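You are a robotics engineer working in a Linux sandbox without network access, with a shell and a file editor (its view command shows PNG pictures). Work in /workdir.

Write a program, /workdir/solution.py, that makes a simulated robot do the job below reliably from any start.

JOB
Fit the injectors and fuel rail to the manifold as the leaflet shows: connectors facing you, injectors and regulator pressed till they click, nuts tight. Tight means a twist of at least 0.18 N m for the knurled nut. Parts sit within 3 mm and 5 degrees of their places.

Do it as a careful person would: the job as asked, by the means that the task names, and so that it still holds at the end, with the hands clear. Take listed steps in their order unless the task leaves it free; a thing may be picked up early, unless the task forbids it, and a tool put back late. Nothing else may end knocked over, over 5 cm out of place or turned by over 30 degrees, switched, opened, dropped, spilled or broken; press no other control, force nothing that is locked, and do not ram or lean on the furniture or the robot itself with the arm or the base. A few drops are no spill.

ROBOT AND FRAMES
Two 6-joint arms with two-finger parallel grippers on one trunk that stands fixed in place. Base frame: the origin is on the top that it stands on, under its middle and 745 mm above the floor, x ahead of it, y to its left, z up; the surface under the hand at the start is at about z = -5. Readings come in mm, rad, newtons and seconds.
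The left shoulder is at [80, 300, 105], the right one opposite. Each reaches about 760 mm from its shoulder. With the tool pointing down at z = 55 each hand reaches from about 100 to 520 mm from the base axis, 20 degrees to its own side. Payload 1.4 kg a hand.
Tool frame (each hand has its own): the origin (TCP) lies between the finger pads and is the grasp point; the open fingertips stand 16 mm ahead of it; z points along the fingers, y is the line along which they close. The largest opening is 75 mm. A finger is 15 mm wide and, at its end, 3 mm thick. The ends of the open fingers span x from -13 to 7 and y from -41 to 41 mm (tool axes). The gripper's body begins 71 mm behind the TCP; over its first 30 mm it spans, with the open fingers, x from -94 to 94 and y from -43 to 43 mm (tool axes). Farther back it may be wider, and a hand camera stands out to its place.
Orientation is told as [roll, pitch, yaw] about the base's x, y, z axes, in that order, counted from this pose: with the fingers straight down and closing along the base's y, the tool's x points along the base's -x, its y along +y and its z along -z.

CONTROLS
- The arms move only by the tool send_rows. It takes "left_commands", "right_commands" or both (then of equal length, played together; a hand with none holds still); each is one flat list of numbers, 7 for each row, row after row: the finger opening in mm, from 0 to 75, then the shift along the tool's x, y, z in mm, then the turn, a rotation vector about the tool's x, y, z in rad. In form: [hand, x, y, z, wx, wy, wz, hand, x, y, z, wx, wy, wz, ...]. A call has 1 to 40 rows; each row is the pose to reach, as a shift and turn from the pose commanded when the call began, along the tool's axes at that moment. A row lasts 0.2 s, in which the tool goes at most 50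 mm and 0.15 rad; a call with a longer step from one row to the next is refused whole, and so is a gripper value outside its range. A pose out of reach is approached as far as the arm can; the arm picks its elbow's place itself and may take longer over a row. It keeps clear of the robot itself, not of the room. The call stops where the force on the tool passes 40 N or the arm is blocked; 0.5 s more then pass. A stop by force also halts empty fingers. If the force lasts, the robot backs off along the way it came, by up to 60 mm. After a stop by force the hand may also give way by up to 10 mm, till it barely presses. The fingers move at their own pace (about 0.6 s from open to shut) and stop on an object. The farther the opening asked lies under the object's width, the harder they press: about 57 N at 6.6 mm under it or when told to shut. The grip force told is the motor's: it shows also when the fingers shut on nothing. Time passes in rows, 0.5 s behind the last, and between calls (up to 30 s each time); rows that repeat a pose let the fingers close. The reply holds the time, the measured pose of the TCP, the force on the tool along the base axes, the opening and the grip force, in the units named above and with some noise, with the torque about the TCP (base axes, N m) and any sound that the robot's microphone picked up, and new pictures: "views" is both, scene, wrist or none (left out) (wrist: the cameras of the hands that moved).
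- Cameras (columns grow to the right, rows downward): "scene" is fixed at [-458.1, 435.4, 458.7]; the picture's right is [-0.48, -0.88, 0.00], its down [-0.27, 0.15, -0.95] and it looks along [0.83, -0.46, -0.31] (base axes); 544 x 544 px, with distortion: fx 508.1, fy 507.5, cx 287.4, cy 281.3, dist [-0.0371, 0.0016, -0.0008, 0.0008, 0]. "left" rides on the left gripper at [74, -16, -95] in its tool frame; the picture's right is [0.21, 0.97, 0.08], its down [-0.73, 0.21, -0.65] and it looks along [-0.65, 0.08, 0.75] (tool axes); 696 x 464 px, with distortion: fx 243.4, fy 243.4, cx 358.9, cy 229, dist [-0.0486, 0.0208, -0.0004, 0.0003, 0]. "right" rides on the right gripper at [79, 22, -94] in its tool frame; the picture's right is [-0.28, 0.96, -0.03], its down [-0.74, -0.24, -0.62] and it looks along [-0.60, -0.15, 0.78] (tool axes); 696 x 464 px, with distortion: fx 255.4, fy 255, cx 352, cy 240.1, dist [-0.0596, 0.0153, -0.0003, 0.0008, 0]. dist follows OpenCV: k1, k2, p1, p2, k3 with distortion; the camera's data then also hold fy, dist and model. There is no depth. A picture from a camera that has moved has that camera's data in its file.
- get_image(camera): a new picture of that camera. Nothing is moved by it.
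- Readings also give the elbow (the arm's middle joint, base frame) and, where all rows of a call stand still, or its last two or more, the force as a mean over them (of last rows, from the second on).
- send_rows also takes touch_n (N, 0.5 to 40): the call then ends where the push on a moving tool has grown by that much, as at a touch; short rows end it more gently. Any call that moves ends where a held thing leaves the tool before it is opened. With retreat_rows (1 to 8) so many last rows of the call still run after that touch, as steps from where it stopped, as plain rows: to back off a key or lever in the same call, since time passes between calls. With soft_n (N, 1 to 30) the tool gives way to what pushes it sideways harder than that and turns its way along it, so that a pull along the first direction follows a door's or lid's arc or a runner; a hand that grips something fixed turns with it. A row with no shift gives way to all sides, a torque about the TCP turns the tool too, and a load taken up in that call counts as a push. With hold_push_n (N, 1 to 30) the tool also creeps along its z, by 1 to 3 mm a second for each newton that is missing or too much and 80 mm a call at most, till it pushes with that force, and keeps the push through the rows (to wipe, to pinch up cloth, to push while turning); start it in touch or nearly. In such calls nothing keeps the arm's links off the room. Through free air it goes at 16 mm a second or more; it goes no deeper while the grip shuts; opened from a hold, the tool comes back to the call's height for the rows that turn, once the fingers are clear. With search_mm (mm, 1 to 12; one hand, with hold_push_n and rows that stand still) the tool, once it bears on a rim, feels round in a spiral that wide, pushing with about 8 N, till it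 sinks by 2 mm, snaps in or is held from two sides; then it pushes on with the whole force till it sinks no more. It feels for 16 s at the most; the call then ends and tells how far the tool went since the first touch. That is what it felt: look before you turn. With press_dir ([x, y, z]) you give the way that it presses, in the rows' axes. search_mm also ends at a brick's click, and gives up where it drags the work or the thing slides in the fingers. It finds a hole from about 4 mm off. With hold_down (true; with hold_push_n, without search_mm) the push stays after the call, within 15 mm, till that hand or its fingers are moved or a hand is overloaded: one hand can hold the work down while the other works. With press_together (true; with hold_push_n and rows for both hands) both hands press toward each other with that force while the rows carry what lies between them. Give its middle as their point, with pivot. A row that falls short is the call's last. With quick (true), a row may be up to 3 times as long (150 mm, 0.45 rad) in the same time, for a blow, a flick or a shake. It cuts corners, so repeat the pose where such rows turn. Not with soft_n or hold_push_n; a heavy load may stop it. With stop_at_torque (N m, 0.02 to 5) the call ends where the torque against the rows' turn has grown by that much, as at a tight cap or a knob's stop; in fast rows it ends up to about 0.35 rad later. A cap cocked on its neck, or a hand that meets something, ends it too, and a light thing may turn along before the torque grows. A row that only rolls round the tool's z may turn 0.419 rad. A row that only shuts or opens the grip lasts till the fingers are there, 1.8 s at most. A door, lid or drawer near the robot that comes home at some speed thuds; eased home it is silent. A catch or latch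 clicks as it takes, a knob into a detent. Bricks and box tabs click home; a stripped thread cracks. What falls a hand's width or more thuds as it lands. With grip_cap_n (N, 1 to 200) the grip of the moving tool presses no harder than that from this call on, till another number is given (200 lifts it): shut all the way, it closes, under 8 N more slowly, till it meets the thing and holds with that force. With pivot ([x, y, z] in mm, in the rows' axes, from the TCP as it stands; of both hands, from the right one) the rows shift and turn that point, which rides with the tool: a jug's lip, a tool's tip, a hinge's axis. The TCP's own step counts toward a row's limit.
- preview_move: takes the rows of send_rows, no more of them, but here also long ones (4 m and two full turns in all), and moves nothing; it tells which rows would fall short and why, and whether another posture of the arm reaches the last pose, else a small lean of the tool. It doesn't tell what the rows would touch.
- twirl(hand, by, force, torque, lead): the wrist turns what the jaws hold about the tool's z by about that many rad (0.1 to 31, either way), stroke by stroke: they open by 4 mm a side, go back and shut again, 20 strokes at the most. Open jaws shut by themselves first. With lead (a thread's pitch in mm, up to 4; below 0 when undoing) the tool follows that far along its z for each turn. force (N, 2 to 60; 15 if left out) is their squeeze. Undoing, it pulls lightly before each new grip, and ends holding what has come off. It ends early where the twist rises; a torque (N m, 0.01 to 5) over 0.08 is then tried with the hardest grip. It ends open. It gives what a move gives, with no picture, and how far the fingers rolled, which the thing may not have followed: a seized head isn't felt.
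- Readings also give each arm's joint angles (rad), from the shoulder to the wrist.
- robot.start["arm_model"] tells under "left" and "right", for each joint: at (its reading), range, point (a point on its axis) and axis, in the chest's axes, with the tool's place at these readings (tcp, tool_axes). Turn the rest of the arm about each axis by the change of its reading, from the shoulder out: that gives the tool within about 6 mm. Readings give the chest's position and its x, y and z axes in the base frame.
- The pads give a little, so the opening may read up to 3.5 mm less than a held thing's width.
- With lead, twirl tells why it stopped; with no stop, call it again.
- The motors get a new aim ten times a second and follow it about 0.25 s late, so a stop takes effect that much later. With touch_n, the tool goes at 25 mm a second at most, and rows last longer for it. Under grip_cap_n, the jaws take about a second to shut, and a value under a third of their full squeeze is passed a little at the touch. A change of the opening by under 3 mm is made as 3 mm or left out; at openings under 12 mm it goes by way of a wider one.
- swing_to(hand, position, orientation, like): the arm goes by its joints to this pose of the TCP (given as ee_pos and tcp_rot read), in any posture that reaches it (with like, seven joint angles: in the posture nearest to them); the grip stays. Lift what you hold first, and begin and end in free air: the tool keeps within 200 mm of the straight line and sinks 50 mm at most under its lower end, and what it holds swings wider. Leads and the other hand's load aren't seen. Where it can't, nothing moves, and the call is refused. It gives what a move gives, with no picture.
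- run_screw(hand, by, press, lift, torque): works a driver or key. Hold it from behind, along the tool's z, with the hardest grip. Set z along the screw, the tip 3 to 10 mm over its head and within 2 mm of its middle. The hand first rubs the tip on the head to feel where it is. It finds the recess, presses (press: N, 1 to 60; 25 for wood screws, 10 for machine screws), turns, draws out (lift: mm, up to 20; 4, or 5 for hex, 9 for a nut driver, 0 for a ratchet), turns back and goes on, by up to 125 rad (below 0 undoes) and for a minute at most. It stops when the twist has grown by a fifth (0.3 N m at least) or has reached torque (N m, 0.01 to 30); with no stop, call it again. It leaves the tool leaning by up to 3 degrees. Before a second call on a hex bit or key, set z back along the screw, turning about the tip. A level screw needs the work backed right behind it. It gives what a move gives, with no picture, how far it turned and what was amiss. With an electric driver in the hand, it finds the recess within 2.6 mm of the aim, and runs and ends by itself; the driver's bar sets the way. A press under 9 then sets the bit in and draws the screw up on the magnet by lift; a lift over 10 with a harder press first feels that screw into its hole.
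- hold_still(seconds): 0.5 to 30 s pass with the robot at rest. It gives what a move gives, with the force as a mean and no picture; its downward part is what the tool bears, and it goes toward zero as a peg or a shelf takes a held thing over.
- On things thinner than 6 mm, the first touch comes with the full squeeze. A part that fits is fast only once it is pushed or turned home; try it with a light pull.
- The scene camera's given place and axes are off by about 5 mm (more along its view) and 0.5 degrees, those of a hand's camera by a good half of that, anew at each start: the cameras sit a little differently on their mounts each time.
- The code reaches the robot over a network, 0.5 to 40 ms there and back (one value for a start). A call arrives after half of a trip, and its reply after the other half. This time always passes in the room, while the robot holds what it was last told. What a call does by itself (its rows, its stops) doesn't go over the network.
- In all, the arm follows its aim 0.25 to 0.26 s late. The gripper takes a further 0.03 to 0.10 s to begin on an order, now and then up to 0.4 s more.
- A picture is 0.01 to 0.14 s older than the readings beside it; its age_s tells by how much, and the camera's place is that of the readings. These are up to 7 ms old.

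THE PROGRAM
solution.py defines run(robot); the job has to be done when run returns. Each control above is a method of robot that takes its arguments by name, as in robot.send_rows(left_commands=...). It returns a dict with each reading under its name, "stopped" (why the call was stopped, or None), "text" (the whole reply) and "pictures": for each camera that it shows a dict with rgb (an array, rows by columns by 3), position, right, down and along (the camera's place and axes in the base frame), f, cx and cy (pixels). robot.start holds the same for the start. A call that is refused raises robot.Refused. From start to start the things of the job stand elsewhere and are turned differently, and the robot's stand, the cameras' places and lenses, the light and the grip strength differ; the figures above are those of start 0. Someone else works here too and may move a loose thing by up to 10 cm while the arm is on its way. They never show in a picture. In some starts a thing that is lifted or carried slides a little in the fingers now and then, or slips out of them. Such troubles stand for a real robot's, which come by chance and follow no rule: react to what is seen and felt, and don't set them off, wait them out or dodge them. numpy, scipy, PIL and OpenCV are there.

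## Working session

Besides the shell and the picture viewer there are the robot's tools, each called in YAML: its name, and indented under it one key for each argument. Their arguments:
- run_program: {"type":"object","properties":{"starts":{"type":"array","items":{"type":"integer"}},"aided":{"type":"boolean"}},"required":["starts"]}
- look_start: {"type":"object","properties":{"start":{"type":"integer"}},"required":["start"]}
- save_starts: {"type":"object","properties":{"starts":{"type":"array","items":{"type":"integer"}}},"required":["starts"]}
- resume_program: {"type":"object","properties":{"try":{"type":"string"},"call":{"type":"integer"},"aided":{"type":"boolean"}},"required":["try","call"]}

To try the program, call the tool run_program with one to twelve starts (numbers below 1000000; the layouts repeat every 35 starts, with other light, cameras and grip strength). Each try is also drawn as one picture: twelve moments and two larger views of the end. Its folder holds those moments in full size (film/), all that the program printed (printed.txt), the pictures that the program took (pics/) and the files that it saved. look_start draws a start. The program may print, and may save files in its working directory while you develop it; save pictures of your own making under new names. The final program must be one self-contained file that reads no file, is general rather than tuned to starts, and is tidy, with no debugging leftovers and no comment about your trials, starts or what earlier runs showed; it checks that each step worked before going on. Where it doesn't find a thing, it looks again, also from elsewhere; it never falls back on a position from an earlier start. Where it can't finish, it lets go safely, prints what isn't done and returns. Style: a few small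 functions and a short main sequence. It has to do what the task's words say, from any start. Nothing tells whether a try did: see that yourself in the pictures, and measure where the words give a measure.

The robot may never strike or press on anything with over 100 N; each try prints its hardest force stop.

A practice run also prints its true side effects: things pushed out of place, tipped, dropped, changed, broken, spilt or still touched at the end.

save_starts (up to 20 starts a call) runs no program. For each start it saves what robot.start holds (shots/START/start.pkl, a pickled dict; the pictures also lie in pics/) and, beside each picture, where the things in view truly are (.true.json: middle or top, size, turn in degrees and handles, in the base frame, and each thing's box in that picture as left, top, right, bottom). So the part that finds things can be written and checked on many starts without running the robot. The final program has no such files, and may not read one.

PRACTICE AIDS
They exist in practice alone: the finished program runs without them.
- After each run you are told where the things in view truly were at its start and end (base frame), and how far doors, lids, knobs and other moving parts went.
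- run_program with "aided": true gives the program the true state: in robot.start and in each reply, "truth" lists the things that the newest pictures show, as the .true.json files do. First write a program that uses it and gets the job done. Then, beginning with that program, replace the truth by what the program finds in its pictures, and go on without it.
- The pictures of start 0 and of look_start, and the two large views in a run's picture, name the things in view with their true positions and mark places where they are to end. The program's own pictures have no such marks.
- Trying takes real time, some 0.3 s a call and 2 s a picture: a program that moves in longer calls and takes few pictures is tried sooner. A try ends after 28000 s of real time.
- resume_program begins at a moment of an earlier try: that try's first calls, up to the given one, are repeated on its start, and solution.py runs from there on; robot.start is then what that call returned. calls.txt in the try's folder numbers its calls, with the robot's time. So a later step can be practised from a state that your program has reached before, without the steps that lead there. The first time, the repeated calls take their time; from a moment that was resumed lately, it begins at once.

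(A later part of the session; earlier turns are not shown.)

```bash
cd /workdir && cat src/j_bench.py src/k_grip.py
```

```text
# ---------------------------------------------------------------- what stands where

class Thing:
    def __init__(self, kind, t):
        self.kind, self.pose, self.fitted, self.fast, self.mishaps = kind, t, False, False, 0
        if kind.name in ("seal", "spacer") and t[2, 2] < 0:
            self.pose = t @ pose(kind.skin.max(0) * Z, DOWN)

    @property
    def shape(self):
        return self.kind.shape.moved(self.pose)

    @property
    def middle(self):
        return apply(self.pose, [self.kind.middle])[0]


class Bench:
    """The arms, and all that is known of the things round them."""

    def __init__(self, arms):
        self.arms, self.things, self.latest = arms, [], None
        for arm in arms:
            lift_clear(arm)
        for variety in 0, 0.08, 0.12:
            pictures = survey(arms, variety)
            points = calibrate(arms, pictures)
            self.manifold, support, self.scale = find_manifold(pictures)
            log('manifold', support, self.scale)  # DBG
            if support > 0.36 - variety:
                break
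        else:
            raise Mishap("the manifold was not found")
        balance_colours(arms, pictures, self.manifold, self.scale)
        self.kinds, self.block = make_kinds(self.scale), MANIFOLD.moved(scale=self.scale)
        self.fixed = [self.block.moved(self.manifold), find_leaflet(points, self.manifold), find_neighbours(pictures), TRUNK]
        self.take_stock(pictures)
        for p in pictures: keep(p, 'cal')  # DBG
        if len(self.things) < sum(kind.count for kind in self.kinds.values()):
            self.search()

    def site(self, at, z):
        """The pose at a place of the manifold's drawing."""
        return self.manifold @ pose(self.scale * np.array([*at, z]))

    def other(self, arm):
        return self.arms[arm is self.arms[0]]

    def screens(self, *but):
        held = [arm.part for arm in self.arms]
        return self.fixed + [thing.shape for thing in self.things if thing not in [*but, *held]]

    def solid(self, arm, *but):
        """All that an arm has to keep clear of."""
        return sum(self.screens(*but), arm_shape(self.other(arm), self.other(arm).joints))

    def take_stock(self, pictures, near=None):
        """Looks for the things that are missing: first for clear sightings, then for fainter and tumbled ones."""
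        for least, tumbled in [(0.8, False), (0.8, True), (0.68, False), (0.68, True)] + [(0.6, False), (0.6, True)] * (near is None):
            for kind in self.kinds.values():
                known = [thing.pose for thing in self.things if thing.kind is kind]
                if not known and kind.name == "rail":
                    t, support = (find_toppled_rail if tumbled else find_rail)(kind, pictures, self.scale, self.screens())
                    self.things += [Thing(kind, t)] if support > least * kind.support else []
                elif len(known) < kind.count:
                    self.things += [Thing(kind, t) for t in sightings(kind, pictures, self.screens(), known, least, tumbled, near)]
        tint_layer.cache_clear()
        log('stock', *[f'{t.kind.name}{t.middle.round()}' for t in self.things])  # DBG

    def travel(self, arm, goal, opening=None):
        """Takes an arm and its load to a posture, round whatever is in the way."""
        arm.trim, arm.bias = np.eye(4), arm.bias * bool(arm.part)
        arm.recall_aim()
        load = apply(arm.grip, arm.part.kind.shape.skin(7)) if arm.part else np.zeros((0, 3))
        postures = route(arm, goal, arm.width, self.solid(arm), load)
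        log('  travel', arm.name, len(postures), goal)  # DBG
        arm.glide(arm.motors_for(postures) + arm.bias, speed=30 if arm.part else 40, rest=1)
        if opening and abs(opening - arm.width) > 2:
            arm.play([arm.aim], opening)

    def park(self, arm):
        """Takes an arm out of the way; if the other one bars that and is empty, it goes first."""
        for mover in (arm, self.other(arm), arm):
            if norm((arm.aim - PARK) * LEVERS) > 30 and not mover.part:
                with contextlib.suppress(Mishap):
                    self.travel(mover, mover.true_joints(PARK, 0))

    def approach(self, arm, tool, lift, opening=None):
        """Takes a hand to so far above a pose."""
        self.park(self.other(arm))
        self.latest = arm, arm.joints_for(tool)
        self.travel(arm, arm.joints_for(arm.within_reach(shifted(tool, lift * Z))), opening)

    def view(self, arms, points, thing=None, other_eyes=()):
        """Has the arms in turn take pictures of the points, each from another side; of a thing's, with the manifold in view."""
        pictures, landmarks = [], apply(self.manifold, self.scale * np.c_[PORTS + STUDS, [0] * 6]) if thing else points
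        for arm in arms:
            goal = viewpoint(arm, points, landmarks, self.solid(arm), self.solid(arm, thing), [*other_eyes, *(p.eye for p in pictures)])
            with contextlib.suppress(Mishap):
                self.travel(arm, goal)
                pictures.append(arm.look())
        return pictures

    def register(self, picture):
        """Corrects a picture's pose, and for now its arm's, by where it shows the manifold."""
        other = self.other(picture.arm)
        rails = [thing for thing in self.things if thing.fitted and thing.kind.name == "rail"]
        shape = sum((rail.kind.shape.moved(pose(RAIL_HEIGHT * self.scale * Z)) for rail in rails), self.block)
        screens = self.screens(*rails)[len(self.fixed):] + [arm_shape(other, other.joints)]
        twists = leeway(self.manifold, 1.5, 0.005, picture.tool[:3, 3])
        seen, support, _ = fit(shape, self.manifold, [picture], twists, screens, 60, 12)
        log('    register', picture.arm.name, '%.2f' % support, twist_between(picture.tool, self.manifold @ inverse(seen) @ picture.tool) * [1, 1, 1, 1e3, 1e3, 1e3])  # DBG
        if support > 0.25:
            picture.arm.trim = self.manifold @ inverse(seen) @ picture.arm.trim
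            picture.locate()
        return picture

    def refit(self, thing, pictures, shift=2.0, tumbled=False):
        """Brings a thing's pose up to date, and tells whether the pictures show it near there."""
        screens = self.screens(thing)
        t, support, _ = fit(thing.kind.shape, thing.pose, pictures, thing.kind.leeway(thing.pose, shift, tumbled), screens, 40, 12)
        worth, t = right_way_round(thing.kind, t, support, pictures, screens, tumbled)
        log('    refit', thing.kind.name, '%.2f %.2f' % (support, worth), twist_between(thing.pose, t) * [1, 1, 1, 57, 57, 57])  # DBG
        snap('refit', thing.kind, t, pictures, screens)  # DBG
        if worth > 0.45:
            thing.pose = t
        return worth > 0.45

    def search(self, near=None):
        """Looks from several sides for things that are missing: round a place, or all over the bench."""
        pictures = []
        for y, x in itertools.product((420, 140, -140, -420), (180, 380, 560)) if near is None else [near[1::-1]]:
            arm = self.arms[int(y < 0)]
            self.park(self.other(arm))
            pictures += self.view([arm] * (3 if near is None else 6), [x, y, 10] + 120 * circle(12))
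        pickle.dump((near, [pack(p) for p in pictures]), open('s/%04d_search.pkl' % CALLS[0], 'wb'))  # DBG
        if pictures:
            self.take_stock(pictures, near)

    def loose(self, name):
        """The things of a kind that are not fitted yet; if none is known, the whole bench is searched."""
        for _ in range(3):
            things = [thing for thing in self.things if thing.kind.name == name and not thing.fitted]
            if things:
                return things
            self.search()
        raise Mishap(f"no {name} was found")

    def find_again(self, thing):
        count = len(self.things)
        self.things.remove(thing)
        self.search(thing.middle)
        if len(self.things) < count:
            self.search()


# ---------------------------------------------------------------- taking and carrying

# The point gripped, how far ahead of the TCP it lies, the width there, how much wider the fingers open, and a cost.
Hold = collections.namedtuple("Hold", "point depth width spare cost axes", defaults=[np.eye(3)])
MAKESHIFT = 3
HOLDS = {"seal": [Hold(5.5 * Z, 16, 20, 12, 0), Hold(5.5 * Z, 16, 20, 6, 1), Hold(7.5 * Z, 16, 20, 8, 2), Hold(5 * Z, 13, 20, 6, MAKESHIFT)],
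         "spacer": [Hold(54 * Z, 8, 18.8, 12, 0)] + [Hold(z * Z, 13, 18.8, 6, MAKESHIFT) for z in (10, 33, 57)],
         "injector": [Hold(78 * Z, 11, 12, 12, 0), Hold(28 * Z, 11, 19, 12, 0.7),
                      Hold((-17.5, 0, 52.4), 11, 12, 9, MAKESHIFT, about(Y, -np.pi / 2))]
         + [Hold(z * Z, 13.5, width, 6, MAKESHIFT + abs(z - 45) / 50) for z, width in ((10, 9.6), (26, 19), (39, 20), (76, 12))],
         "nut": [Hold(6 * Z, 16, 25.6, 12, 0), Hold(9.5 * Z, 13, 25.6, 6, 2)],
         "regulator": [Hold(37.5 * Z, 9, 31.4, 12, 0), Hold(41 * Z, 10, 31.4, 12, 0.3), Hold(27 * Z, 6, 40, 12, 1.5),
                       Hold(37.5 * Z, 13, 31.4, 6, MAKESHIFT)],
         "rail": [Hold((0, y, 23), 8, 17.6, 12, abs(y + 10) / 30) for y in (-10, 15, -35)]
         + [Hold((0, y, 23), 13, 17.6, 6, MAKESHIFT + abs(y + 10) / 30) for y in (-10, 25, -45)]
         + [Hold((0, -10, 23.4), 12, 17.8, 10, MAKESHIFT, about(Y, side * np.pi / 2)) for side in (-1, 1)]}
# Tilts at which a toppled thing may be put down on its way back to standing; from the slight ones it rocks upright.
HALFWAY = {"nut": [np.pi / 2], "spacer": [np.pi / 2], "rail": [-0.3, 0.6, -np.pi / 2]}
WEIGHTS = {"rail": 2.5, "regulator": 0.7}
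SQUEEZE = {"seal": 7, "spacer": 35, "injector": 45, "nut": 25, "regulator": 45, "rail": 200}
PITCHES, YAWS = np.radians(np.arange(-180, 180, 7.5)), np.radians(np.arange(0, 360, 7.5))
HOVER, ASKEW = 40, 0.45


class Grips:
    """All the tool poses, in a thing's own frame, in which the fingers may close on it: by hold, pitch and yaw."""

    def __init__(self, kind, scale):
        points, depths, widths, spares, costs, axes = map(np.array, zip(*HOLDS[kind.name]))
        turns = pose(axes=about(Z, YAWS) @ about(Y, PITCHES[:, None]) @ DOWN)
        self.tools = pose(scale * points, axes)[:, None, None] @ turns @ pose(-depths[:, None] * Z - 0.5 * X)[:, None, None]
        self.widths, self.openings, self.proper = scale * widths, scale * widths + spares, costs[:, None, None] < MAKESHIFT

        def gaps(openings, rises):
            return np.array([[kind.shape.gap(apply(shifted(row, np.outer(rises, Z)[:, None]), hand_balls(round(opening))[:, :3]), 2).min((0, 2))
                              for row in tools] for tools, opening in zip(self.tools, openings)])
        flat = kind.name in ("seal", "nut", "rail")
        self.costs = np.where(gaps(self.widths + 1.5, [0]) > 0, costs[:, None, None] + (3 if flat else 0.4) * PITCHES[:, None] ** 2, np.inf)
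        self.frees = gaps(self.widths + 12, [10, 20, 35]) > 1


grips_for = functools.lru_cache(maxsize=None)(Grips)


def tool_costs(arm, tools, width, opening, solid, lift, wanted=True):
    """How awkward it is to come down to each tool pose from so far above; infinite where it can't be done."""
    result = np.full(tools.shape[:-2], np.inf)
    wanted = wanted & (apply(tools, np.vstack((fingers(round(opening)) + PALM).solids))[..., 2].min(-1) > -0.5)
    q = arm.joints_for(shifted(tools[wanted], np.outer([0, 0.2, 0.55, 1], lift * Z)[:, None]))
    margins = arm.margin(q).min(0)
    costs = np.where(margins > 0.025, 4 * np.maximum(0.2 - margins, 0) + 2.5 * np.maximum(0.85 - q[0, :, 2], 0)
                     + 2 * np.maximum(q[0, :, 2] + q[0, :, 3] / 2 - 2.8, 0)
                     + sum(np.exp(-(norm((q[0] - bad) * LEVERS) / 120) ** 2) for bad in arm.shunned), np.inf)
    for level, opening in [(q[0], width + 2), *((level, opening) for level in q)]:
        left = np.flatnonzero(np.isfinite(costs))
        for batch in (left[first:first + 200] for first in range(0, len(left), 200)):
            gaps, heights = clearance(arm, level[batch], opening, solid, most=6)
            costs[batch] += np.where((gaps > 0.6) & (heights > -0.6), 0.04 * np.maximum(6 - gaps, 0) ** 2, np.inf)
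    result[wanted] = costs
    return result


def yaw_costs(kind, exact):
    """The cost of putting a thing down turned about its axis, by yaw at taking and yaw at putting."""
    turns = abs((YAWS - YAWS[:, None] + np.pi) % (2 * np.pi) - np.pi)
    return 0 * turns if kind.round else np.where(turns < 0.01, 0, np.inf) if exact else 0.3 * turns


class Transfer:
    """The ways in which one arm can take a thing from where it lies."""

    def __init__(self, bench, arm, thing, start, anyhow=False):
        self.arm, self.kind, self.grips = arm, thing.kind, grips_for(thing.kind, bench.scale)
        other = bench.other(arm)
        self.solid = sum(bench.screens(thing), arm_shape(other, other.true_joints(PARK, 0)))
        self.taking = self.costs(start, HOVER, np.isfinite(self.grips.costs) & (self.grips.proper | anyhow)) + self.grips.costs

    def costs(self, t, lift, wanted):
        tools = t @ self.grips.tools
        wanted = wanted & ((abs(tools[..., 2, 1]) < ASKEW) | (self.kind.name == "rail"))
        return 4 * abs(tools[..., 2, 1]) + [tool_costs(self.arm, tools[k], width, self.grips.openings[k], self.solid, lift, wanted[k])
                                            for k, width in enumerate(self.grips.widths)]

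    def to(self, place, lift, final):
        """The cheapest way to a place: cost, arm, number of the hold, tool in the thing's frame, and the thing's pose there."""
        turning = yaw_costs(self.kind, exact=self.kind.name == "rail" or not final)
        taking = np.where((self.grips.frees | (place[2, 2] < 0.99)) & (self.grips.proper | (not final)), self.taking, np.inf)[..., None] + turning
        putting = self.costs(shifted(place, 3 * final * Z), lift - 3 * final, np.isfinite(taking.min(-2)))
        total = taking + (2 * (putting + self.grips.costs) if final else putting)[..., None, :]
        hold, pitch, taken, put = np.unravel_index(total.argmin(), total.shape)
        tools = self.grips.tools[hold, pitch]
        return total.min(), self.arm, hold, tools[taken], place @ tools[put] @ inverse(tools[taken])


def cheapest(transfers, place, lift, final):
    return min((transfer.to(place, lift, final) for transfer in transfers), key=lambda way: way[0])


def free_places(bench, thing):
    """Resting poses on the bench with room round them, the roomiest and handiest first."""
    spots = RANDOM.uniform([150, -420, 0], [420, 420, 0], (600, 3))
    rests = thing.kind.rests
    if thing.kind.name in HALFWAY:
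        rests = thing.kind.resting(np.outer([0] + HALFWAY[thing.kind.name] * int(thing.pose[2, 2] < 0.5), Y))
    places = pose(spots, about(Z, RANDOM.uniform(-np.pi, np.pi, 600))) @ RANDOM.choice(rests, 600)
    room = sum(bench.screens(thing), Shape()).gap(apply(places, thing.kind.shape.skin(10)), 50).min(1)
    return places[[k for k in np.argsort(abs(spots[:, 1]) / 12 - room) if room[k] > 12]]


def plan(bench, thing, place, lift):
    """A way to the place or, failing that, to a spot on the bench from which there is one. Tells which it is."""
    transfers = [Transfer(bench, arm, thing, thing.pose, anyhow=True) for arm in bench.arms]
    best = cheapest(transfers, place, lift, True) if place is not None else (np.inf,)
    least, direct, tried = best[0] - 1.2, True, 0
    for spot in free_places(bench, thing)[:150] if least > min(transfer.taking.min() for transfer in transfers) + 2.5 else []:
        there = cheapest(transfers, spot, HOVER, False)
        if there[0] < least:
            on = [Transfer(bench, arm, thing, there[4]) for arm in bench.arms] if place is not None else []
            cost, tried = there[0] + (min(cheapest(on, place, lift, True)[0], 100 - 80 * spot[2, 2]) if on else 0), tried + 1
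            if cost < least:
                least, best, direct = cost, there, False
            if tried >= (6 if least < 20 else 20 if least < 60 else 40):
                break
    if np.isinf(best[0]):
        raise Hemmed(f"no hand can take the {thing.kind.name}")
    log('plan', thing.kind.name, thing.middle, 'direct' if direct else 'relay', '%.2f' % best[0], best[1].name, 'hold', best[2], 'pitch %.0f' % np.degrees(np.arctan2(best[3][2, 0], -best[3][2, 2])), best[4][:3, 3])  # DBG
    return direct, *best[1:]


def drawn_back(tool):
    """The pose near a grip from which the open hand can go straight up, with no finger under the thing."""
    return tool @ pose(-18 * Z * (abs(tool[2, 1]) > ASKEW + 0.05))


def take(bench, arm, thing, hold, tool):
    """Looks at a thing from just above it, grips it and lifts it."""
    grips, expected = grips_for(thing.kind, bench.scale), thing.pose
    bench.approach(arm, thing.pose @ tool, HOVER, grips.openings[hold])
    if not bench.refit(thing, [arm.look()]):
        raise Moved(f"the {thing.kind.name} is gone")
    if norm((thing.pose @ tool - expected @ tool)[:3, 3]) > 5:
        raise Mishap(f"the {thing.kind.name} has shifted")
    near = drawn_back(thing.pose @ tool)
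    arm.settle(shifted(near, 32 * Z), 2, tries=2)
    arm.settle(shifted(near, 14 * Z), 1.5)
    arm.settle(near, 1.2, tries=3, speed=5)
    if not np.allclose(near, thing.pose @ tool):
        arm.settle(thing.pose @ tool, 1.2, tries=3, speed=5)
    arm.set_jaws(0, SQUEEZE[thing.kind.name])
    log('  grip', thing.kind.name, 'width', arm.width, 'of %.1f' % grips.widths[hold], arm.reply[arm.name + '_finger_force'], 'off', (inverse(thing.pose @ tool) @ arm.tool)[:3, 3])  # DBG
    if not (-9 if thing.kind.name == "seal" else -4.5) < arm.width - grips.widths[hold] < 3:
        arm.set_jaws(grips.openings[hold])
        arm.rise(HOVER)
        raise Moved(f"the fingers missed the {thing.kind.name}")
    slid = (inverse(arm.tool) @ thing.pose @ tool)[:3, 3] * [1, 0, 1]
    arm.part, thing.fast = thing, False
    arm.grip = arm.first_grip = shifted(inverse(tool), slid)
    arm.bias = arm.bias + arm.lean(WEIGHTS.get(thing.kind.name, 0) * Z, thing.middle)
    arm.rise(HOVER)


def let_go(arm):
    arm.part.pose, arm.part = arm.held, None
    arm.trace(arm.tool)
    arm.set_jaws(arm.width + 13)
    arm.bias = np.zeros(6)
    arm.trace(drawn_back(arm.tool), speed=5)
    arm.rise(60)


def sight(bench, arm):
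    """Measures with both cameras how a thing that is held over the manifold sits in the hand."""
    kind, pictures = arm.part.kind, [bench.register(hand.look()) for hand in bench.arms]
    screens = bench.screens() + [(fingers(round(arm.width)) + PALM + PALM.moved(pose([-3, 0, 6]))).moved(arm.tool)]
    first, pads, across, fits = arm.tool @ arm.first_grip, apply(arm.tool, [10 * Z])[0], arm.first_grip[1] * [1, 1, 1, 0], []
    squash = np.eye(4) - np.outer(across, across) * (1 - (arm.width + 1) / (20 * bench.scale) if kind.name == "seal" else 0)
    for slide, tries, worth in (2.5, 60, 1), (6, 200, 0.75):
        twists = leeway(first, [slide, 0.5, slide], [0.012, 0.025 * slide, 0.012], pads, arm.tool[:3, :3])
        t, support, _ = fit(kind.shape, first @ squash, pictures, twists, screens, tries, 7 + 2 * slide)
        fits.append((worth * support, t @ np.linalg.inv(squash)))
        if support > 0.8 * kind.support:
            break
    support, t = max(fits, key=lambda one: one[0])
    log('    sight', kind.name, '%.2f' % support, len(fits), (twist_between(arm.held, t).reshape(2, 3) @ arm.tool[:3, :3] * [[1], [57]]).ravel())  # DBG
    snap('sight', kind, t @ squash, pictures, screens)  # DBG
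    if support > 0.4 * kind.support:
        arm.grip = inverse(arm.tool) @ t


def put_down(bench, arm, place):
    thing, tool = arm.part, place @ inverse(arm.grip)
    bench.approach(arm, tool, HOVER)
    arm.settle(shifted(tool, 8 * Z), 2)
    arm.trace(shifted(tool, -1.5 * Z), speed=3)
    let_go(arm)
    thing.pose = place
    if thing.kind.name == "rail" and place[2, 2] < 0.99:
        raise Moved("the rail was left to rock")


def bring(bench, thing, place, lift):
    """Carries a thing to so far above a place, by way of the bench if need be. Returns the arm and the pose to reach."""
    for _ in range(4):
        direct, arm, hold, tool, goal = plan(bench, thing, place, lift)
        take(bench, arm, thing, hold, tool)
        if direct:
            bench.approach(arm, goal @ tool, lift)
            return arm, goal
        put_down(bench, arm, goal)
    raise Mishap(f"the {thing.kind.name} can't be brought to its place")


def set_aside(bench, thing):
    _, arm, hold, tool, goal = plan(bench, thing, None, HOVER)
    take(bench, arm, thing, hold, tool)
    put_down(bench, arm, goal)
```

```bash
cd /workdir && cat src/h_find.py src/g_fit.py
```

```text
# ---------------------------------------------------------------- finding things

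def bench_grid(z, step=2.0, near=None):
    """Points at height z over the whole bench, or round one place."""
    x, y = ((44, 740), (-640, 640)) if near is None else near[:2, None] + [-190, 191]
    return np.stack(np.meshgrid(np.arange(*x, step), np.arange(*y, step), [z], indexing="ij"), -1)[:, :, 0]


def plan_view(pictures, layer, points, steep=3):
    """The mean of a layer of the pictures at the points; views from close above count most."""
    total, weights = 0, 1e-9
    for picture in pictures:
        away = norm(points - picture.eye)
        weight = picture.read(picture.unhidden, points) * np.maximum((picture.eye[2] - points[..., 2]) / away, 0.05) ** steep * (250 / away) ** 2
        total, weights = total + weight * picture.read(layer(picture), points), weights + weight
    return (total / (weights + 0.01)).astype(np.float32)


def summits(values, points, count, apart=5):
    """The points at which the values have their highest local maxima."""
    tops = np.argwhere(values >= cv2.dilate(values, np.ones((2 * apart + 1,) * 2)))
    tops = tops[np.argsort(-values[tuple(tops.T)])[:count]]
    return points[tuple(tops.T)]


def best_views(pictures, t, points, count, screens=()):
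    """The pictures that show most of the points (in t's frame) from nearest."""
    points, merits = apply(t, points), []
    for picture in pictures:
        shown = picture.shows(points)
        for screen in screens:
            shown &= ~screen.hides(picture.eye, points)
        merits.append((shown / np.maximum(norm(points - picture.eye), 150)).sum())
    return [pictures[k] for k in np.argsort(merits)[::-1][:count] if merits[k] > 0]


def holes(pictures, z, count):
    """The places at height z that look most like dark holes in something light."""
    grid = bench_grid(z)
    light = plan_view(pictures, lambda picture: picture.lab[..., 0].copy(), grid)
    depth = cv2.GaussianBlur(cv2.morphologyEx(light, cv2.MORPH_CLOSE, np.ones((1, 9))), (0, 0), 0.8)
    depth = np.minimum(depth, cv2.GaussianBlur(cv2.morphologyEx(light, cv2.MORPH_CLOSE, np.ones((9, 1))), (0, 0), 0.8))
    return summits(depth - cv2.GaussianBlur(light, (0, 0), 0.8), grid, count)


def facing(left, right, z):
    """An upright pose midway between two points, with y toward the first."""
    y = unit(left - right)
    return pose([*(left + right)[:2] / 2, z], np.c_[np.cross(y, Z), y, Z])


def find_manifold(pictures):
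    """The manifold's pose and the scale of all parts."""
    spots, guesses = holes(pictures, BLOCK_HEIGHT - 2, 40), []
    for left, right in itertools.permutations(spots, 2):
        for i, j in itertools.combinations(range(4), 2):
            scale = norm(left - right) / (PORTS[i][1] - PORTS[j][1])
            if abs(scale - 1) < 0.13 and unit(left - right)[1] > 0.3:
                t = facing(left, right, scale * BLOCK_HEIGHT) @ pose([0, -scale * (PORTS[i][1] + PORTS[j][1]) / 2, 0])
                miss = norm(apply(t, np.c_[PORTS, [0] * 4] * scale)[:, None, :2] - spots[:, :2]).min(1)
                guesses.append((np.minimum(miss, 6).sum(), t, scale))
    found = []
    for _, t, scale in sorted(guesses, key=lambda guess: guess[0]):
        if len(found) < 25 and all(abs(t - other).max() > 5 and support < 0.39 for other, support, _ in found):
            views = best_views(pictures, t, np.c_[PORTS, [0] * 4], 8)
            twists = np.c_[leeway(t, [2, 2, 1.5], [0.002, 0.002, 0.015]), [0, 0, 0, 0, 0, 0, 0.015]]
            t, support, growth = fit(MANIFOLD.moved(scale=scale), t, views, twists, tries=40)
            found.append((t, support, scale * growth))
    return max(found, key=lambda one: one[1], default=(None, 0, 1))


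def balance_colours(arms, pictures, manifold, scale):
    """Sets each camera's gains so that the block's top looks grey."""
    spots = apply(manifold, scale * np.array([[x, y, 0] for x in (-15, 5, 33) for y in (-140, -100, -55, 0, 55, 100, 140)]))
    for arm in arms:
        seen = [p.read(p.rgb, spots[p.shows(spots) & (unit(p.eye - spots)[:, 2] > 0.5)].reshape(1, -1, 3))[0]
                for p in pictures if p.arm is arm and (p.shows(spots) & (unit(p.eye - spots)[:, 2] > 0.5)).any()]
        grey = np.median(np.vstack(seen), axis=0)
        arm.gains = (grey.mean() / grey).astype(np.float32)


def robust_fit(terms, values, scales):
    """Linear coefficients that heed the values less the farther they lie off, and how much each was heeded."""
    trust = np.ones(len(values))
    for scale in np.geomspace(*scales, 20):
        coefficients = np.linalg.lstsq(terms * trust[:, None], values * trust, rcond=None)[0]
        trust = 1 / (1 + ((values - terms @ coefficients) / scale) ** 2)
    return coefficients, trust


def find_leaflet(points, manifold):
    """The easel behind the manifold, from the points seen on its face."""
    frame = pose(manifold[:3, 3] * [1, 1, 0], manifold[:3, :3])
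    points = apply(inverse(frame), points)
    points = points[(abs(points - [260, 0, 190]) < [160, 450, 140]).all(1)]
    if len(points) < 40:
        return Shape()
    face, trust = robust_fit(np.c_[points[:, 1:], np.ones(len(points))], points[:, 0], (30, 2))
    sides = np.percentile(points[trust > 0.5, 1], [0.3, 99.7]) + [-28, 28]
    return hull(*[[face @ [y, z, 1] + behind, y, z] for y in sides for z, behind in ((0, -6), (0, 215), (295, -6), (295, 40))]).moved(frame)


def find_neighbours(pictures):
    """Walls a little beyond the bench's sides, where other things stand."""
    def blueness(picture):
        rgb = np.log(cv2.blur(picture.rgb * picture.arm.gains, (5, 5)) + 8)
        return rgb[..., 2] - rgb[..., 0]

    grid = bench_grid(0, 6.0)[15:]
    blue = plan_view(pictures, blueness, grid)
    bench = cv2.morphologyEx(np.uint8(blue > 0.45 * np.median(blue[:30, 40:-40])), cv2.MORPH_OPEN, np.ones((5, 5)))
    rows, walls = bench.any(1), Shape()
    for side in (-1, 1):
        ends = np.where(bench, side * grid[..., 1], 0).max(1)[rows]
        (slope, y), _ = robust_fit(np.c_[grid[rows, 0, 0], np.ones(len(ends))], ends, (60, 6))
        walls += hull(*[[x, side * (slope * x + y + out), z] for x in (140, 900) for out in (12, 400) for z in (0, 295)])
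    return walls


def ramp(values, low, high):
    return np.clip((values - low) / (high - low), 0, 1)


@functools.lru_cache(maxsize=150)
def tint_layer(picture, tint):
    """The logarithm of how well each pixel has the tint."""
    rgb = cv2.GaussianBlur(picture.rgb * picture.arm.gains / 255, (0, 0), 0.8)
    light, red, yellow = cv2.split(cv2.cvtColor(np.minimum(rgb, 1), cv2.COLOR_RGB2Lab))
    blue = (rgb[..., 2] - rgb[..., 0]) / (rgb[..., 2] + rgb[..., 0] + 0.04)
    if tint == "green":
        share = ramp(-red, 10, 18) * ramp(yellow, -2, 6) * ramp(yellow - red, 16, 28)
    elif tint == "plain":
        share = ramp(blue, 0.15, 0.08)
    elif tint == "dark":
        share = ramp(rgb[..., 2] / np.median(rgb[..., 2][picture.unhidden > 0]), 0.9, 0.6) * (0.4 + 0.6 * ramp(blue, 0.2, 0.12))
    else:
        share = ramp(yellow + red / 2, 4, 14) * ramp(red, -18, -10)
        share = np.maximum(share, ramp(picture.lab[..., 0], 85, 95)) if tint == "brass" else share
    return np.log(0.08 + 0.92 * share) - np.log(0.08)


def tint_at(pictures, tint, points, steep=0):
    """From 0 to 1: whether all the pictures show the tint at the points."""
    return np.maximum(np.exp(plan_view(pictures, lambda picture: tint_layer(picture, tint), points, steep)) - 1, 0) * 0.08 / 0.92


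class Kind:
    """A kind of thing: its shape, the tint of some of its solids, and the ways in which it rests on the bench."""

    def __init__(self, name, count, shape, tint, support, tilts, tinted=slice(None), round_=False, lookalikes=()):
        self.name, self.count, self.shape, self.tint, self.support, self.round = name, count, shape, tint, support, round_
        self.skin, self.lookalikes = shape.skin(2.5), lookalikes
        self.radius = norm(self.skin - (self.skin.min(0) + self.skin.max(0)) / 2).max()
        self.coloured = Shape(shape.solids[tinted])
        spots = np.random.default_rng(0).uniform(self.skin.min(0) - 8, self.skin.max(0) + 8, (4000, 3))
        depth = self.coloured.distance(spots)
        self.inside, self.outside = spots[depth < -1][:40], spots[(depth > 3) & (depth < 7)][:40]
        self.middle, self.outmost = spots[depth < 0].mean(0), spots[np.argsort(norm(spots[:, :2]) * (depth < -1.5))[-12:]]
        self.girth = norm((self.inside - self.middle)[:, :2]).mean()
        self.rests = self.resting(tilts)

    def resting(self, tilts):
        """Poses in which the thing, turned by each rotation vector, touches the bench."""
        return [pose([0, 0, -(self.skin @ axes[2]).min()], axes) for axes in spin(np.reshape(tilts, (-1, 3)))]

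    def leeway(self, t, shift, tumbled):
        """Twists by which a resting or tumbled thing may be off a guess."""
        swing, middle = min(0.06, 1.6 / self.radius) * shift, apply(t, [self.middle])[0]
        twists = leeway(t, [shift, shift, shift if tumbled else 1], [swing if tumbled else 0.015] * 2 + [swing], middle)
        return np.c_[twists, leeway(t, 0, [0, 0, 0.08 * shift], axes=t[:3, :3])] if self.name == "injector" else twists

    def likeness(self, poses, pictures):
        """How well the tint fills the thing at each pose, less how far it spills over."""
        share = tint_at(pictures, self.tint, apply(poses, np.vstack([self.inside, self.outside])))
        return share[:, :len(self.inside)].mean(1) - 0.8 * share[:, len(self.inside):].mean(1)


def make_kinds(scale):
    upright, lying = [0, 0, 0], [np.pi / 2, 0, 0]
    stands = [Kind(name, 1, box(-np.array(size) * scale / 2, np.array(size) * scale / 2), "warm", 0.6, [upright, lying])
              for name, size in STAND_SIZES.items()]
    kinds = [Kind("rail", 1, RAIL.moved(scale=scale), None, 0.42, [upright, [0, -np.pi / 2, 0], [-0.2, 2.48, 0], [-3.09, 0, 0]]),
             Kind("seal", 4, SEAL.moved(scale=scale), "green", 0.6, upright, round_=True),
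             *stands,
             Kind("injector", 4, INJECTOR.moved(scale=scale), "warm", 0.42, [lying, np.negative(lying)], slice(2, None),
                  lookalikes=pose(axes=about(Z, np.radians(np.arange(20, 360, 20))))),
             Kind("regulator", 1, REGULATOR.moved(scale=scale), "brass", 0.33, [1.82, 0, 0], slice(1, None), round_=True),
             Kind("nut", 2, NUT.moved(scale=scale), "brass", 0.58, upright, slice(1), round_=True,
                  lookalikes=[pose(15 * scale * Z, DOWN)]),
             Kind("spacer", 2, SPACER.moved(scale=scale), "dark", 0.45, upright, round_=True)]
    return {kind.name: kind for kind in kinds}


def guess_poses(kind, spot, pictures, tumbled, rng):
    """A few different poses near a spot that suit the tints in the pictures."""
    poses = pose(axes=about(Z, rng.uniform(-np.pi, np.pi, 900))) @ np.array(kind.rests)[rng.integers(len(kind.rests), size=900)]
    free = np.array([1, 1, 0, 0, 0, 1.0])
    if tumbled:
        standing = about(Z, rng.uniform(-np.pi, np.pi, 150))
        poses, free = pose(axes=np.vstack([Rotation.random(2500, random_state=rng).as_matrix(), standing, DOWN @ standing])), np.ones(6)
    middles = poses @ pose(kind.middle)
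    middles[:, :3, 3] += (spot + rng.normal(size=(len(poses), 3)) * (1 + kind.radius / 10) - middles[:, :3, 3]) * free[:3]
    likeness, chosen = kind.likeness(middles @ pose(-kind.middle), pictures), []
    for k in np.argsort(-likeness)[:600 if kind.round else 200]:
        turns = [middles[k, :3, :3].T @ other[:3, :3] for other in chosen]
        if len(chosen) < (12 if tumbled or kind.round else 5) and all(turn[2, 2] < 0.92 if kind.round else np.trace(turn) < 2.7 for turn in turns):
            chosen.append(middles[k])
    middles = np.array(chosen)
    for size in (1, 0.7, 0.5, 0.3):
        twists = rng.normal(size=(50, len(middles), 6)) * np.repeat([4, 0 if kind.round else min(0.25, 6 / kind.radius)], 3) * free * size
        twists[0] = 0
        tried = nudge(middles, twists)
        likeness = kind.likeness((tried @ pose(-kind.middle)).reshape(-1, 4, 4), pictures).reshape(50, -1)
        middles = tried[likeness.argmax(0), np.arange(len(middles))]
    return (middles @ pose(-kind.middle))[likeness.max(0) > max(0.7 * likeness.max(), 0.3)]


def tinted_spots(kind, pictures, solid, tumbled, near):
    """Places outside the known things where the kind's tint stands out, the likeliest first."""
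    levels = {tuple(np.percentile(apply(rest, kind.inside)[:, 2], [20, 50, 80]).round()) for rest in kind.rests}
    spots = []
    for heights in [(z - 6, z + 6) for z in range(16, 115, 14)] if tumbled else levels:
        grid = bench_grid(np.mean(heights), 4.0, near)
        share = np.prod([tint_at(pictures, kind.tint, grid * [1, 1, 0] + z * Z, steep=2) for z in heights], axis=0)
        share = np.float32(share ** (1 / len(heights)) * (solid.gap(grid, 6) > 5))
        share = cv2.GaussianBlur(share, (0, 0), kind.girth / 7) - 0.6 * cv2.GaussianBlur(share, (0, 0), kind.girth / 2.5)
        spots += list(summits(share, np.dstack([grid, share]), 40, 3))
    spots.sort(key=lambda spot: -spot[3])
    return [spot[:3] for k, spot in enumerate(spots)
            if spot[3] > max(0.04, 0.2 * spots[0][3]) and all(norm(spot - other) > 9 for other in spots[:k])]


def merit(kind, t, support, pictures):
    """About 1 for a true sighting, and under 0.6 for a false one."""
    return support / kind.support * (min(1, kind.likeness(t[None], pictures)[0] / 0.55) if kind.tint else 1)


def room_under(kind, t, solid):
    """How far a thing at a pose is from touching the bench or the solid; negative where it lies in them."""
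    points = apply(t, kind.skin)
    return min(points[:, 2].min(), solid.gap(points, 10).min())


def right_way_round(kind, t, support, pictures, screens, tumbled):
    """Of a fitted pose and those that look much like it, the best. Returns its merit and the pose."""
    fits = [(t, 1.06 * support)] + [fit(kind.shape, t @ other, pictures, kind.leeway(t @ other, 2, tumbled), screens, 24, 8)[:2]
                                    for other in kind.lookalikes]
    if len(fits) > 1:
        spots, solid, errors = apply(t @ kind.lookalikes, kind.outmost).reshape(-1, 3), sum(screens, Shape()), []
        for picture in pictures:
            shown = picture.shows(spots) & ~solid.hides(picture.eye, spots)
            covered = [kind.coloured.moved(t).hides(picture.eye, 2 * spots - picture.eye) for t, _ in fits]
            errors.append((abs(tint_at([picture], kind.tint, spots[None]) - covered) * shown).mean(1))
        marks = [support - 0.1 * (room_under(kind, t, solid) < -4.5) for t, support in fits]
        t, support = fits[np.argmax(marks - 0.7 * np.mean(errors, axis=0))]
    return merit(kind, t, support, pictures), t


def sighting(kind, spot, pictures, screens, tumbled, rng):
    """The merit and the pose of the best fit near a spot that neither floats nor lies inside something else."""
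    solid, fits = sum(screens, Shape()), [(0, None, 0)]
    for _ in range(3):
        for t in guess_poses(kind, spot, pictures, tumbled, rng):
            t, support, _ = fit(kind.shape, t, pictures, kind.leeway(t, 2.5, tumbled), screens, 24, 6)
            if -5 < room_under(kind, t, solid) < 5 and solid.gap(apply(t, [kind.middle]), 3)[0] > 2:
                fits.append((merit(kind, t, support, pictures), t, support))
        worth, t, support = max(fits, key=lambda one: one[0])
        if not 0.45 < worth < 0.9:
            break
        spot = apply(t, [kind.middle])[0]
    return right_way_round(kind, t, support, pictures, screens, tumbled) if worth > 0.5 else (worth, t)


def sightings(kind, pictures, screens, known, least, tumbled, near):
    """Poses of the things of a kind, beyond the known ones, that have the least merit."""
    found, rng, tried = [], np.random.default_rng(int(100 * least)), 0
    for spot in tinted_spots(kind, pictures, sum(screens, Shape()), tumbled, near):
        twins = sum((kind.shape.moved(t) for t in known + found), Shape())
        if len(known + found) == kind.count or tried == (8 if tumbled else 20):
            break
        views = [p for p in pictures if not (tumbled and twins.hides(p.eye, 3 * spot[None] - 2 * p.eye)[0])]
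        views = best_views(views, pose(spot), 12 * circle(4), 7, screens)
        if twins.gap(spot, 6) > 5 and len(views) > tumbled:
            worth, t = sighting(kind, spot, views, screens + [twins], tumbled, rng)
            if worth > .45: log('  ', kind.name, spot, '%.2f' % worth)  # DBG
            found, tried = found + [t] * int(worth > least), tried + 1
    return found


def find_rail(kind, pictures, scale, screens):
    """The pose of the standing rail, by the holes in its lugs, and its support."""
    spots, found = holes(pictures, 10.5 * scale, 40), [(None, 0)]
    for left, right in itertools.permutations(spots, 2):
        if abs(norm(left - right) - 152 * scale) < 4:
            t = facing(left, right, 0) @ pose([-26 * scale, 0, 0])
            views = best_views(pictures, t, np.c_[PORTS, [30] * 4], 6, screens)
            found.append(fit(kind.shape, t, views, leeway(t, [2, 2, 2], [0.01, 0.04, 0.015]), screens, tries=24)[:2])
    return max(found, key=lambda one: one[1])


def find_toppled_rail(kind, pictures, scale, screens):
    """The pose of the rail, lying in any way, by the longest straight streak on the bench, and its support."""
    grid, patch, streaks, found = bench_grid(14), bench_grid(0, near=np.zeros(3)) / scale, [], []
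    plain = np.float32(tint_at(pictures, "plain", grid, 2) * (sum(screens, Shape()).gap(grid, 6) > 5))
    for way in circle(360)[:180]:
        across, along = abs(patch @ np.cross(Z, way)), abs(patch @ way)
        match = cv2.filter2D(plain, -1, 1.6 * (along < 156) * (across < 9) - 0.6 * (along < 175) * (across < 20))
        streaks.append((match.max(), grid.reshape(-1, 3)[match.argmax()], way))
    _, spot, way = max(streaks, key=lambda streak: streak[0])
    for end, rest in itertools.product((way, -way), kind.rests):
        t = facing(spot + end, spot - end, 0) @ shifted(rest, apply(rest, [[0, -12 * scale, 22]])[0] * [-1, -1, 0])
        views = best_views(pictures, t, np.c_[PORTS, [23] * 4], 6, screens)
        for shift in 4, 1.5:
            twists = leeway(t, shift, [0.012, 0.03 * shift, 0.012], apply(t, [kind.middle])[0], t[:3, :3])
            t, support, _ = fit(kind.shape, t, views, twists, screens, 120, 6 + 2 * shift)
        found.append((t, support))
    return max(found, key=lambda one: one[1])


# ---------------------------------------------------------------- fitting shapes to pictures

def leeway(t, shift, turn, about_point=None, axes=np.eye(3)):
    """Twists (columns) by which a pose may be off: shifts along the given axes and turns about them."""
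    lever = t[:3, 3] - (t[:3, 3] if about_point is None else about_point)
    turns = axes * turn
    twists = np.block([[axes * shift, np.cross(turns.T, lever).T], [np.zeros((3, 3)), turns], [np.zeros((1, 6))]])
    return twists[:, twists.any(0)]


def outline(shape, t, picture, screens=()):
    """The edges that a picture should show of a shape: points, pixels, normals and weights."""
    eye = apply(np.linalg.inv(t), [picture.eye])[0]
    points, ways = shape.edges(eye)
    world = apply(t, points)
    shown = np.flatnonzero(picture.shows(world))
    shown = shown[~shape.hides(eye, points[shown])]
    for screen in screens:
        shown = shown[~screen.hides(picture.eye, world[shown])]
    pixels = picture.project(world[shown])
    along = picture.project(world[shown] + 0.2 * ways[shown] @ t[:3, :3].T) - pixels
    return world[shown], pixels, unit(along[:, ::-1] * [1, -1]), np.minimum(1, 5 * norm(along))


def edge_peaks(picture, pixels, normals, steps):
    """At each step along each normal: how clear an edge lies there, and exactly where."""
    across = pixels[:, None] + np.r_[steps[0] - 1, steps[0] - 0.5, steps, steps[-1] + 0.5, steps[-1] + 1][:, None] * normals[:, None]
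    a, b = (picture.sample(across + side * normals[:, None, ::-1] * [1, -1]) for side in (-0.8, 0.8))
    change = norm((a + b)[:, 2:] - (a + b)[:, :-2]) / 2
    before, peak, after = change[:, :-2], change[:, 1:-1], change[:, 2:]
    clear = np.maximum(peak - 0.6 * norm(a - b)[:, 2:-2], 0) * (peak > before) * (peak >= after)
    exact = steps + np.clip((after - before) / (4 * np.maximum(2 * peak - before - after, 1e-6)), -0.25, 0.25)
    return clear ** 2 / (clear ** 2 + 2.5 ** 2) * (0.6 + 0.4 * clear / (clear + 10)), exact


def edge_pass(shape, t, pictures, twists, screens, guesses, reach, blurs):
    """Moves guesses (multiples of the twists) to where edges agree. Returns the best, its support and its firmness."""
    steps, rows = np.arange(-2 * int(reach), 2 * int(reach) + 1) / 2, []
    for picture in pictures:
        points, pixels, normals, weights = outline(shape, t, picture, screens)
        if len(points) > 8:
            slope = ((picture.project(points[:, None] + 0.1 * np.eye(3)) - pixels[:, None]) * normals[:, None]).sum(-1) / 0.1
            lever = points - t[:3, 3]
            rows.append((np.c_[slope, np.cross(lever, slope), (lever * slope).sum(1)] @ twists,
                         weights / np.sqrt(1 + weights.sum() / 40), *edge_peaks(picture, pixels, normals, steps)))
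    if not rows:
        return guesses[0], 0.0, np.eye(twists.shape[1])
    slopes, weights, clear, exact = map(np.concatenate, zip(*rows))
    size, lines, centre = twists.shape[1], np.arange(len(slopes)), guesses[0]
    squares = (slopes[:, :, None] * slopes[:, None]).reshape(len(slopes), -1)
    for blur in blurs:
        kernel = np.exp(-((steps[:, None] - steps) / blur) ** 2 / 2)
        found = clear @ kernel
        target = (clear * exact) @ kernel / (found + 1e-6)
        found[:, [0, -1]] = 0
        for _ in range(4):
            index = np.clip(np.rint(2 * ((guesses - centre) @ slopes.T - steps[0])), 0, len(steps) - 1).astype(int)
            near = found[lines, index]
            trust = weights * near / (near + 0.3) / (0.25 + 0.25 * blur ** 2)
            firmness = (trust @ squares).reshape(-1, size, size) + np.eye(size)
            guesses = centre + np.linalg.solve(firmness, ((trust * target[lines, index]) @ slopes - centre)[..., None])[..., 0]
        support = np.minimum(near, 1) @ weights
        order = np.argsort(0.3 * (guesses ** 2).sum(1) - support)[:len(guesses) // 2 + 1]
        guesses = guesses[order]
    return guesses[0], support[order[0]] / weights.sum(), firmness[order[0]]


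def fit(shape, t, pictures, twists, screens=(), tries=80, reach=9):
    """The pose near t at which a shape's edges lie best on those in the pictures, its support (0 to 1) and its scale.

    A seventh row of the twists lets the scale change.
    """
    x = np.zeros(twists.shape[1])
    passes = [(tries, reach, np.geomspace(reach / 3, 0.9, 6)), (tries // 8, 4, (1.3, 1.0, 0.8)), (0, 3, (0.8, 0.7))]
    for count, reach, blurs in passes[tries == 0:]:
        guesses = x + np.random.default_rng(0).normal(size=(count + 1, len(x))) * (np.arange(count + 1) > 0)[:, None] * (1 if count == tries else 0.2)
        change = twists @ x
        x, support, _ = edge_pass(shape.moved(scale=1 + change[6]) if change[6] else shape, nudge(t, change[:6]), pictures,
                                  twists, screens, guesses, reach, blurs)
    change = twists @ x
    return nudge(t, change[:6]), support, 1 + change[6]
```

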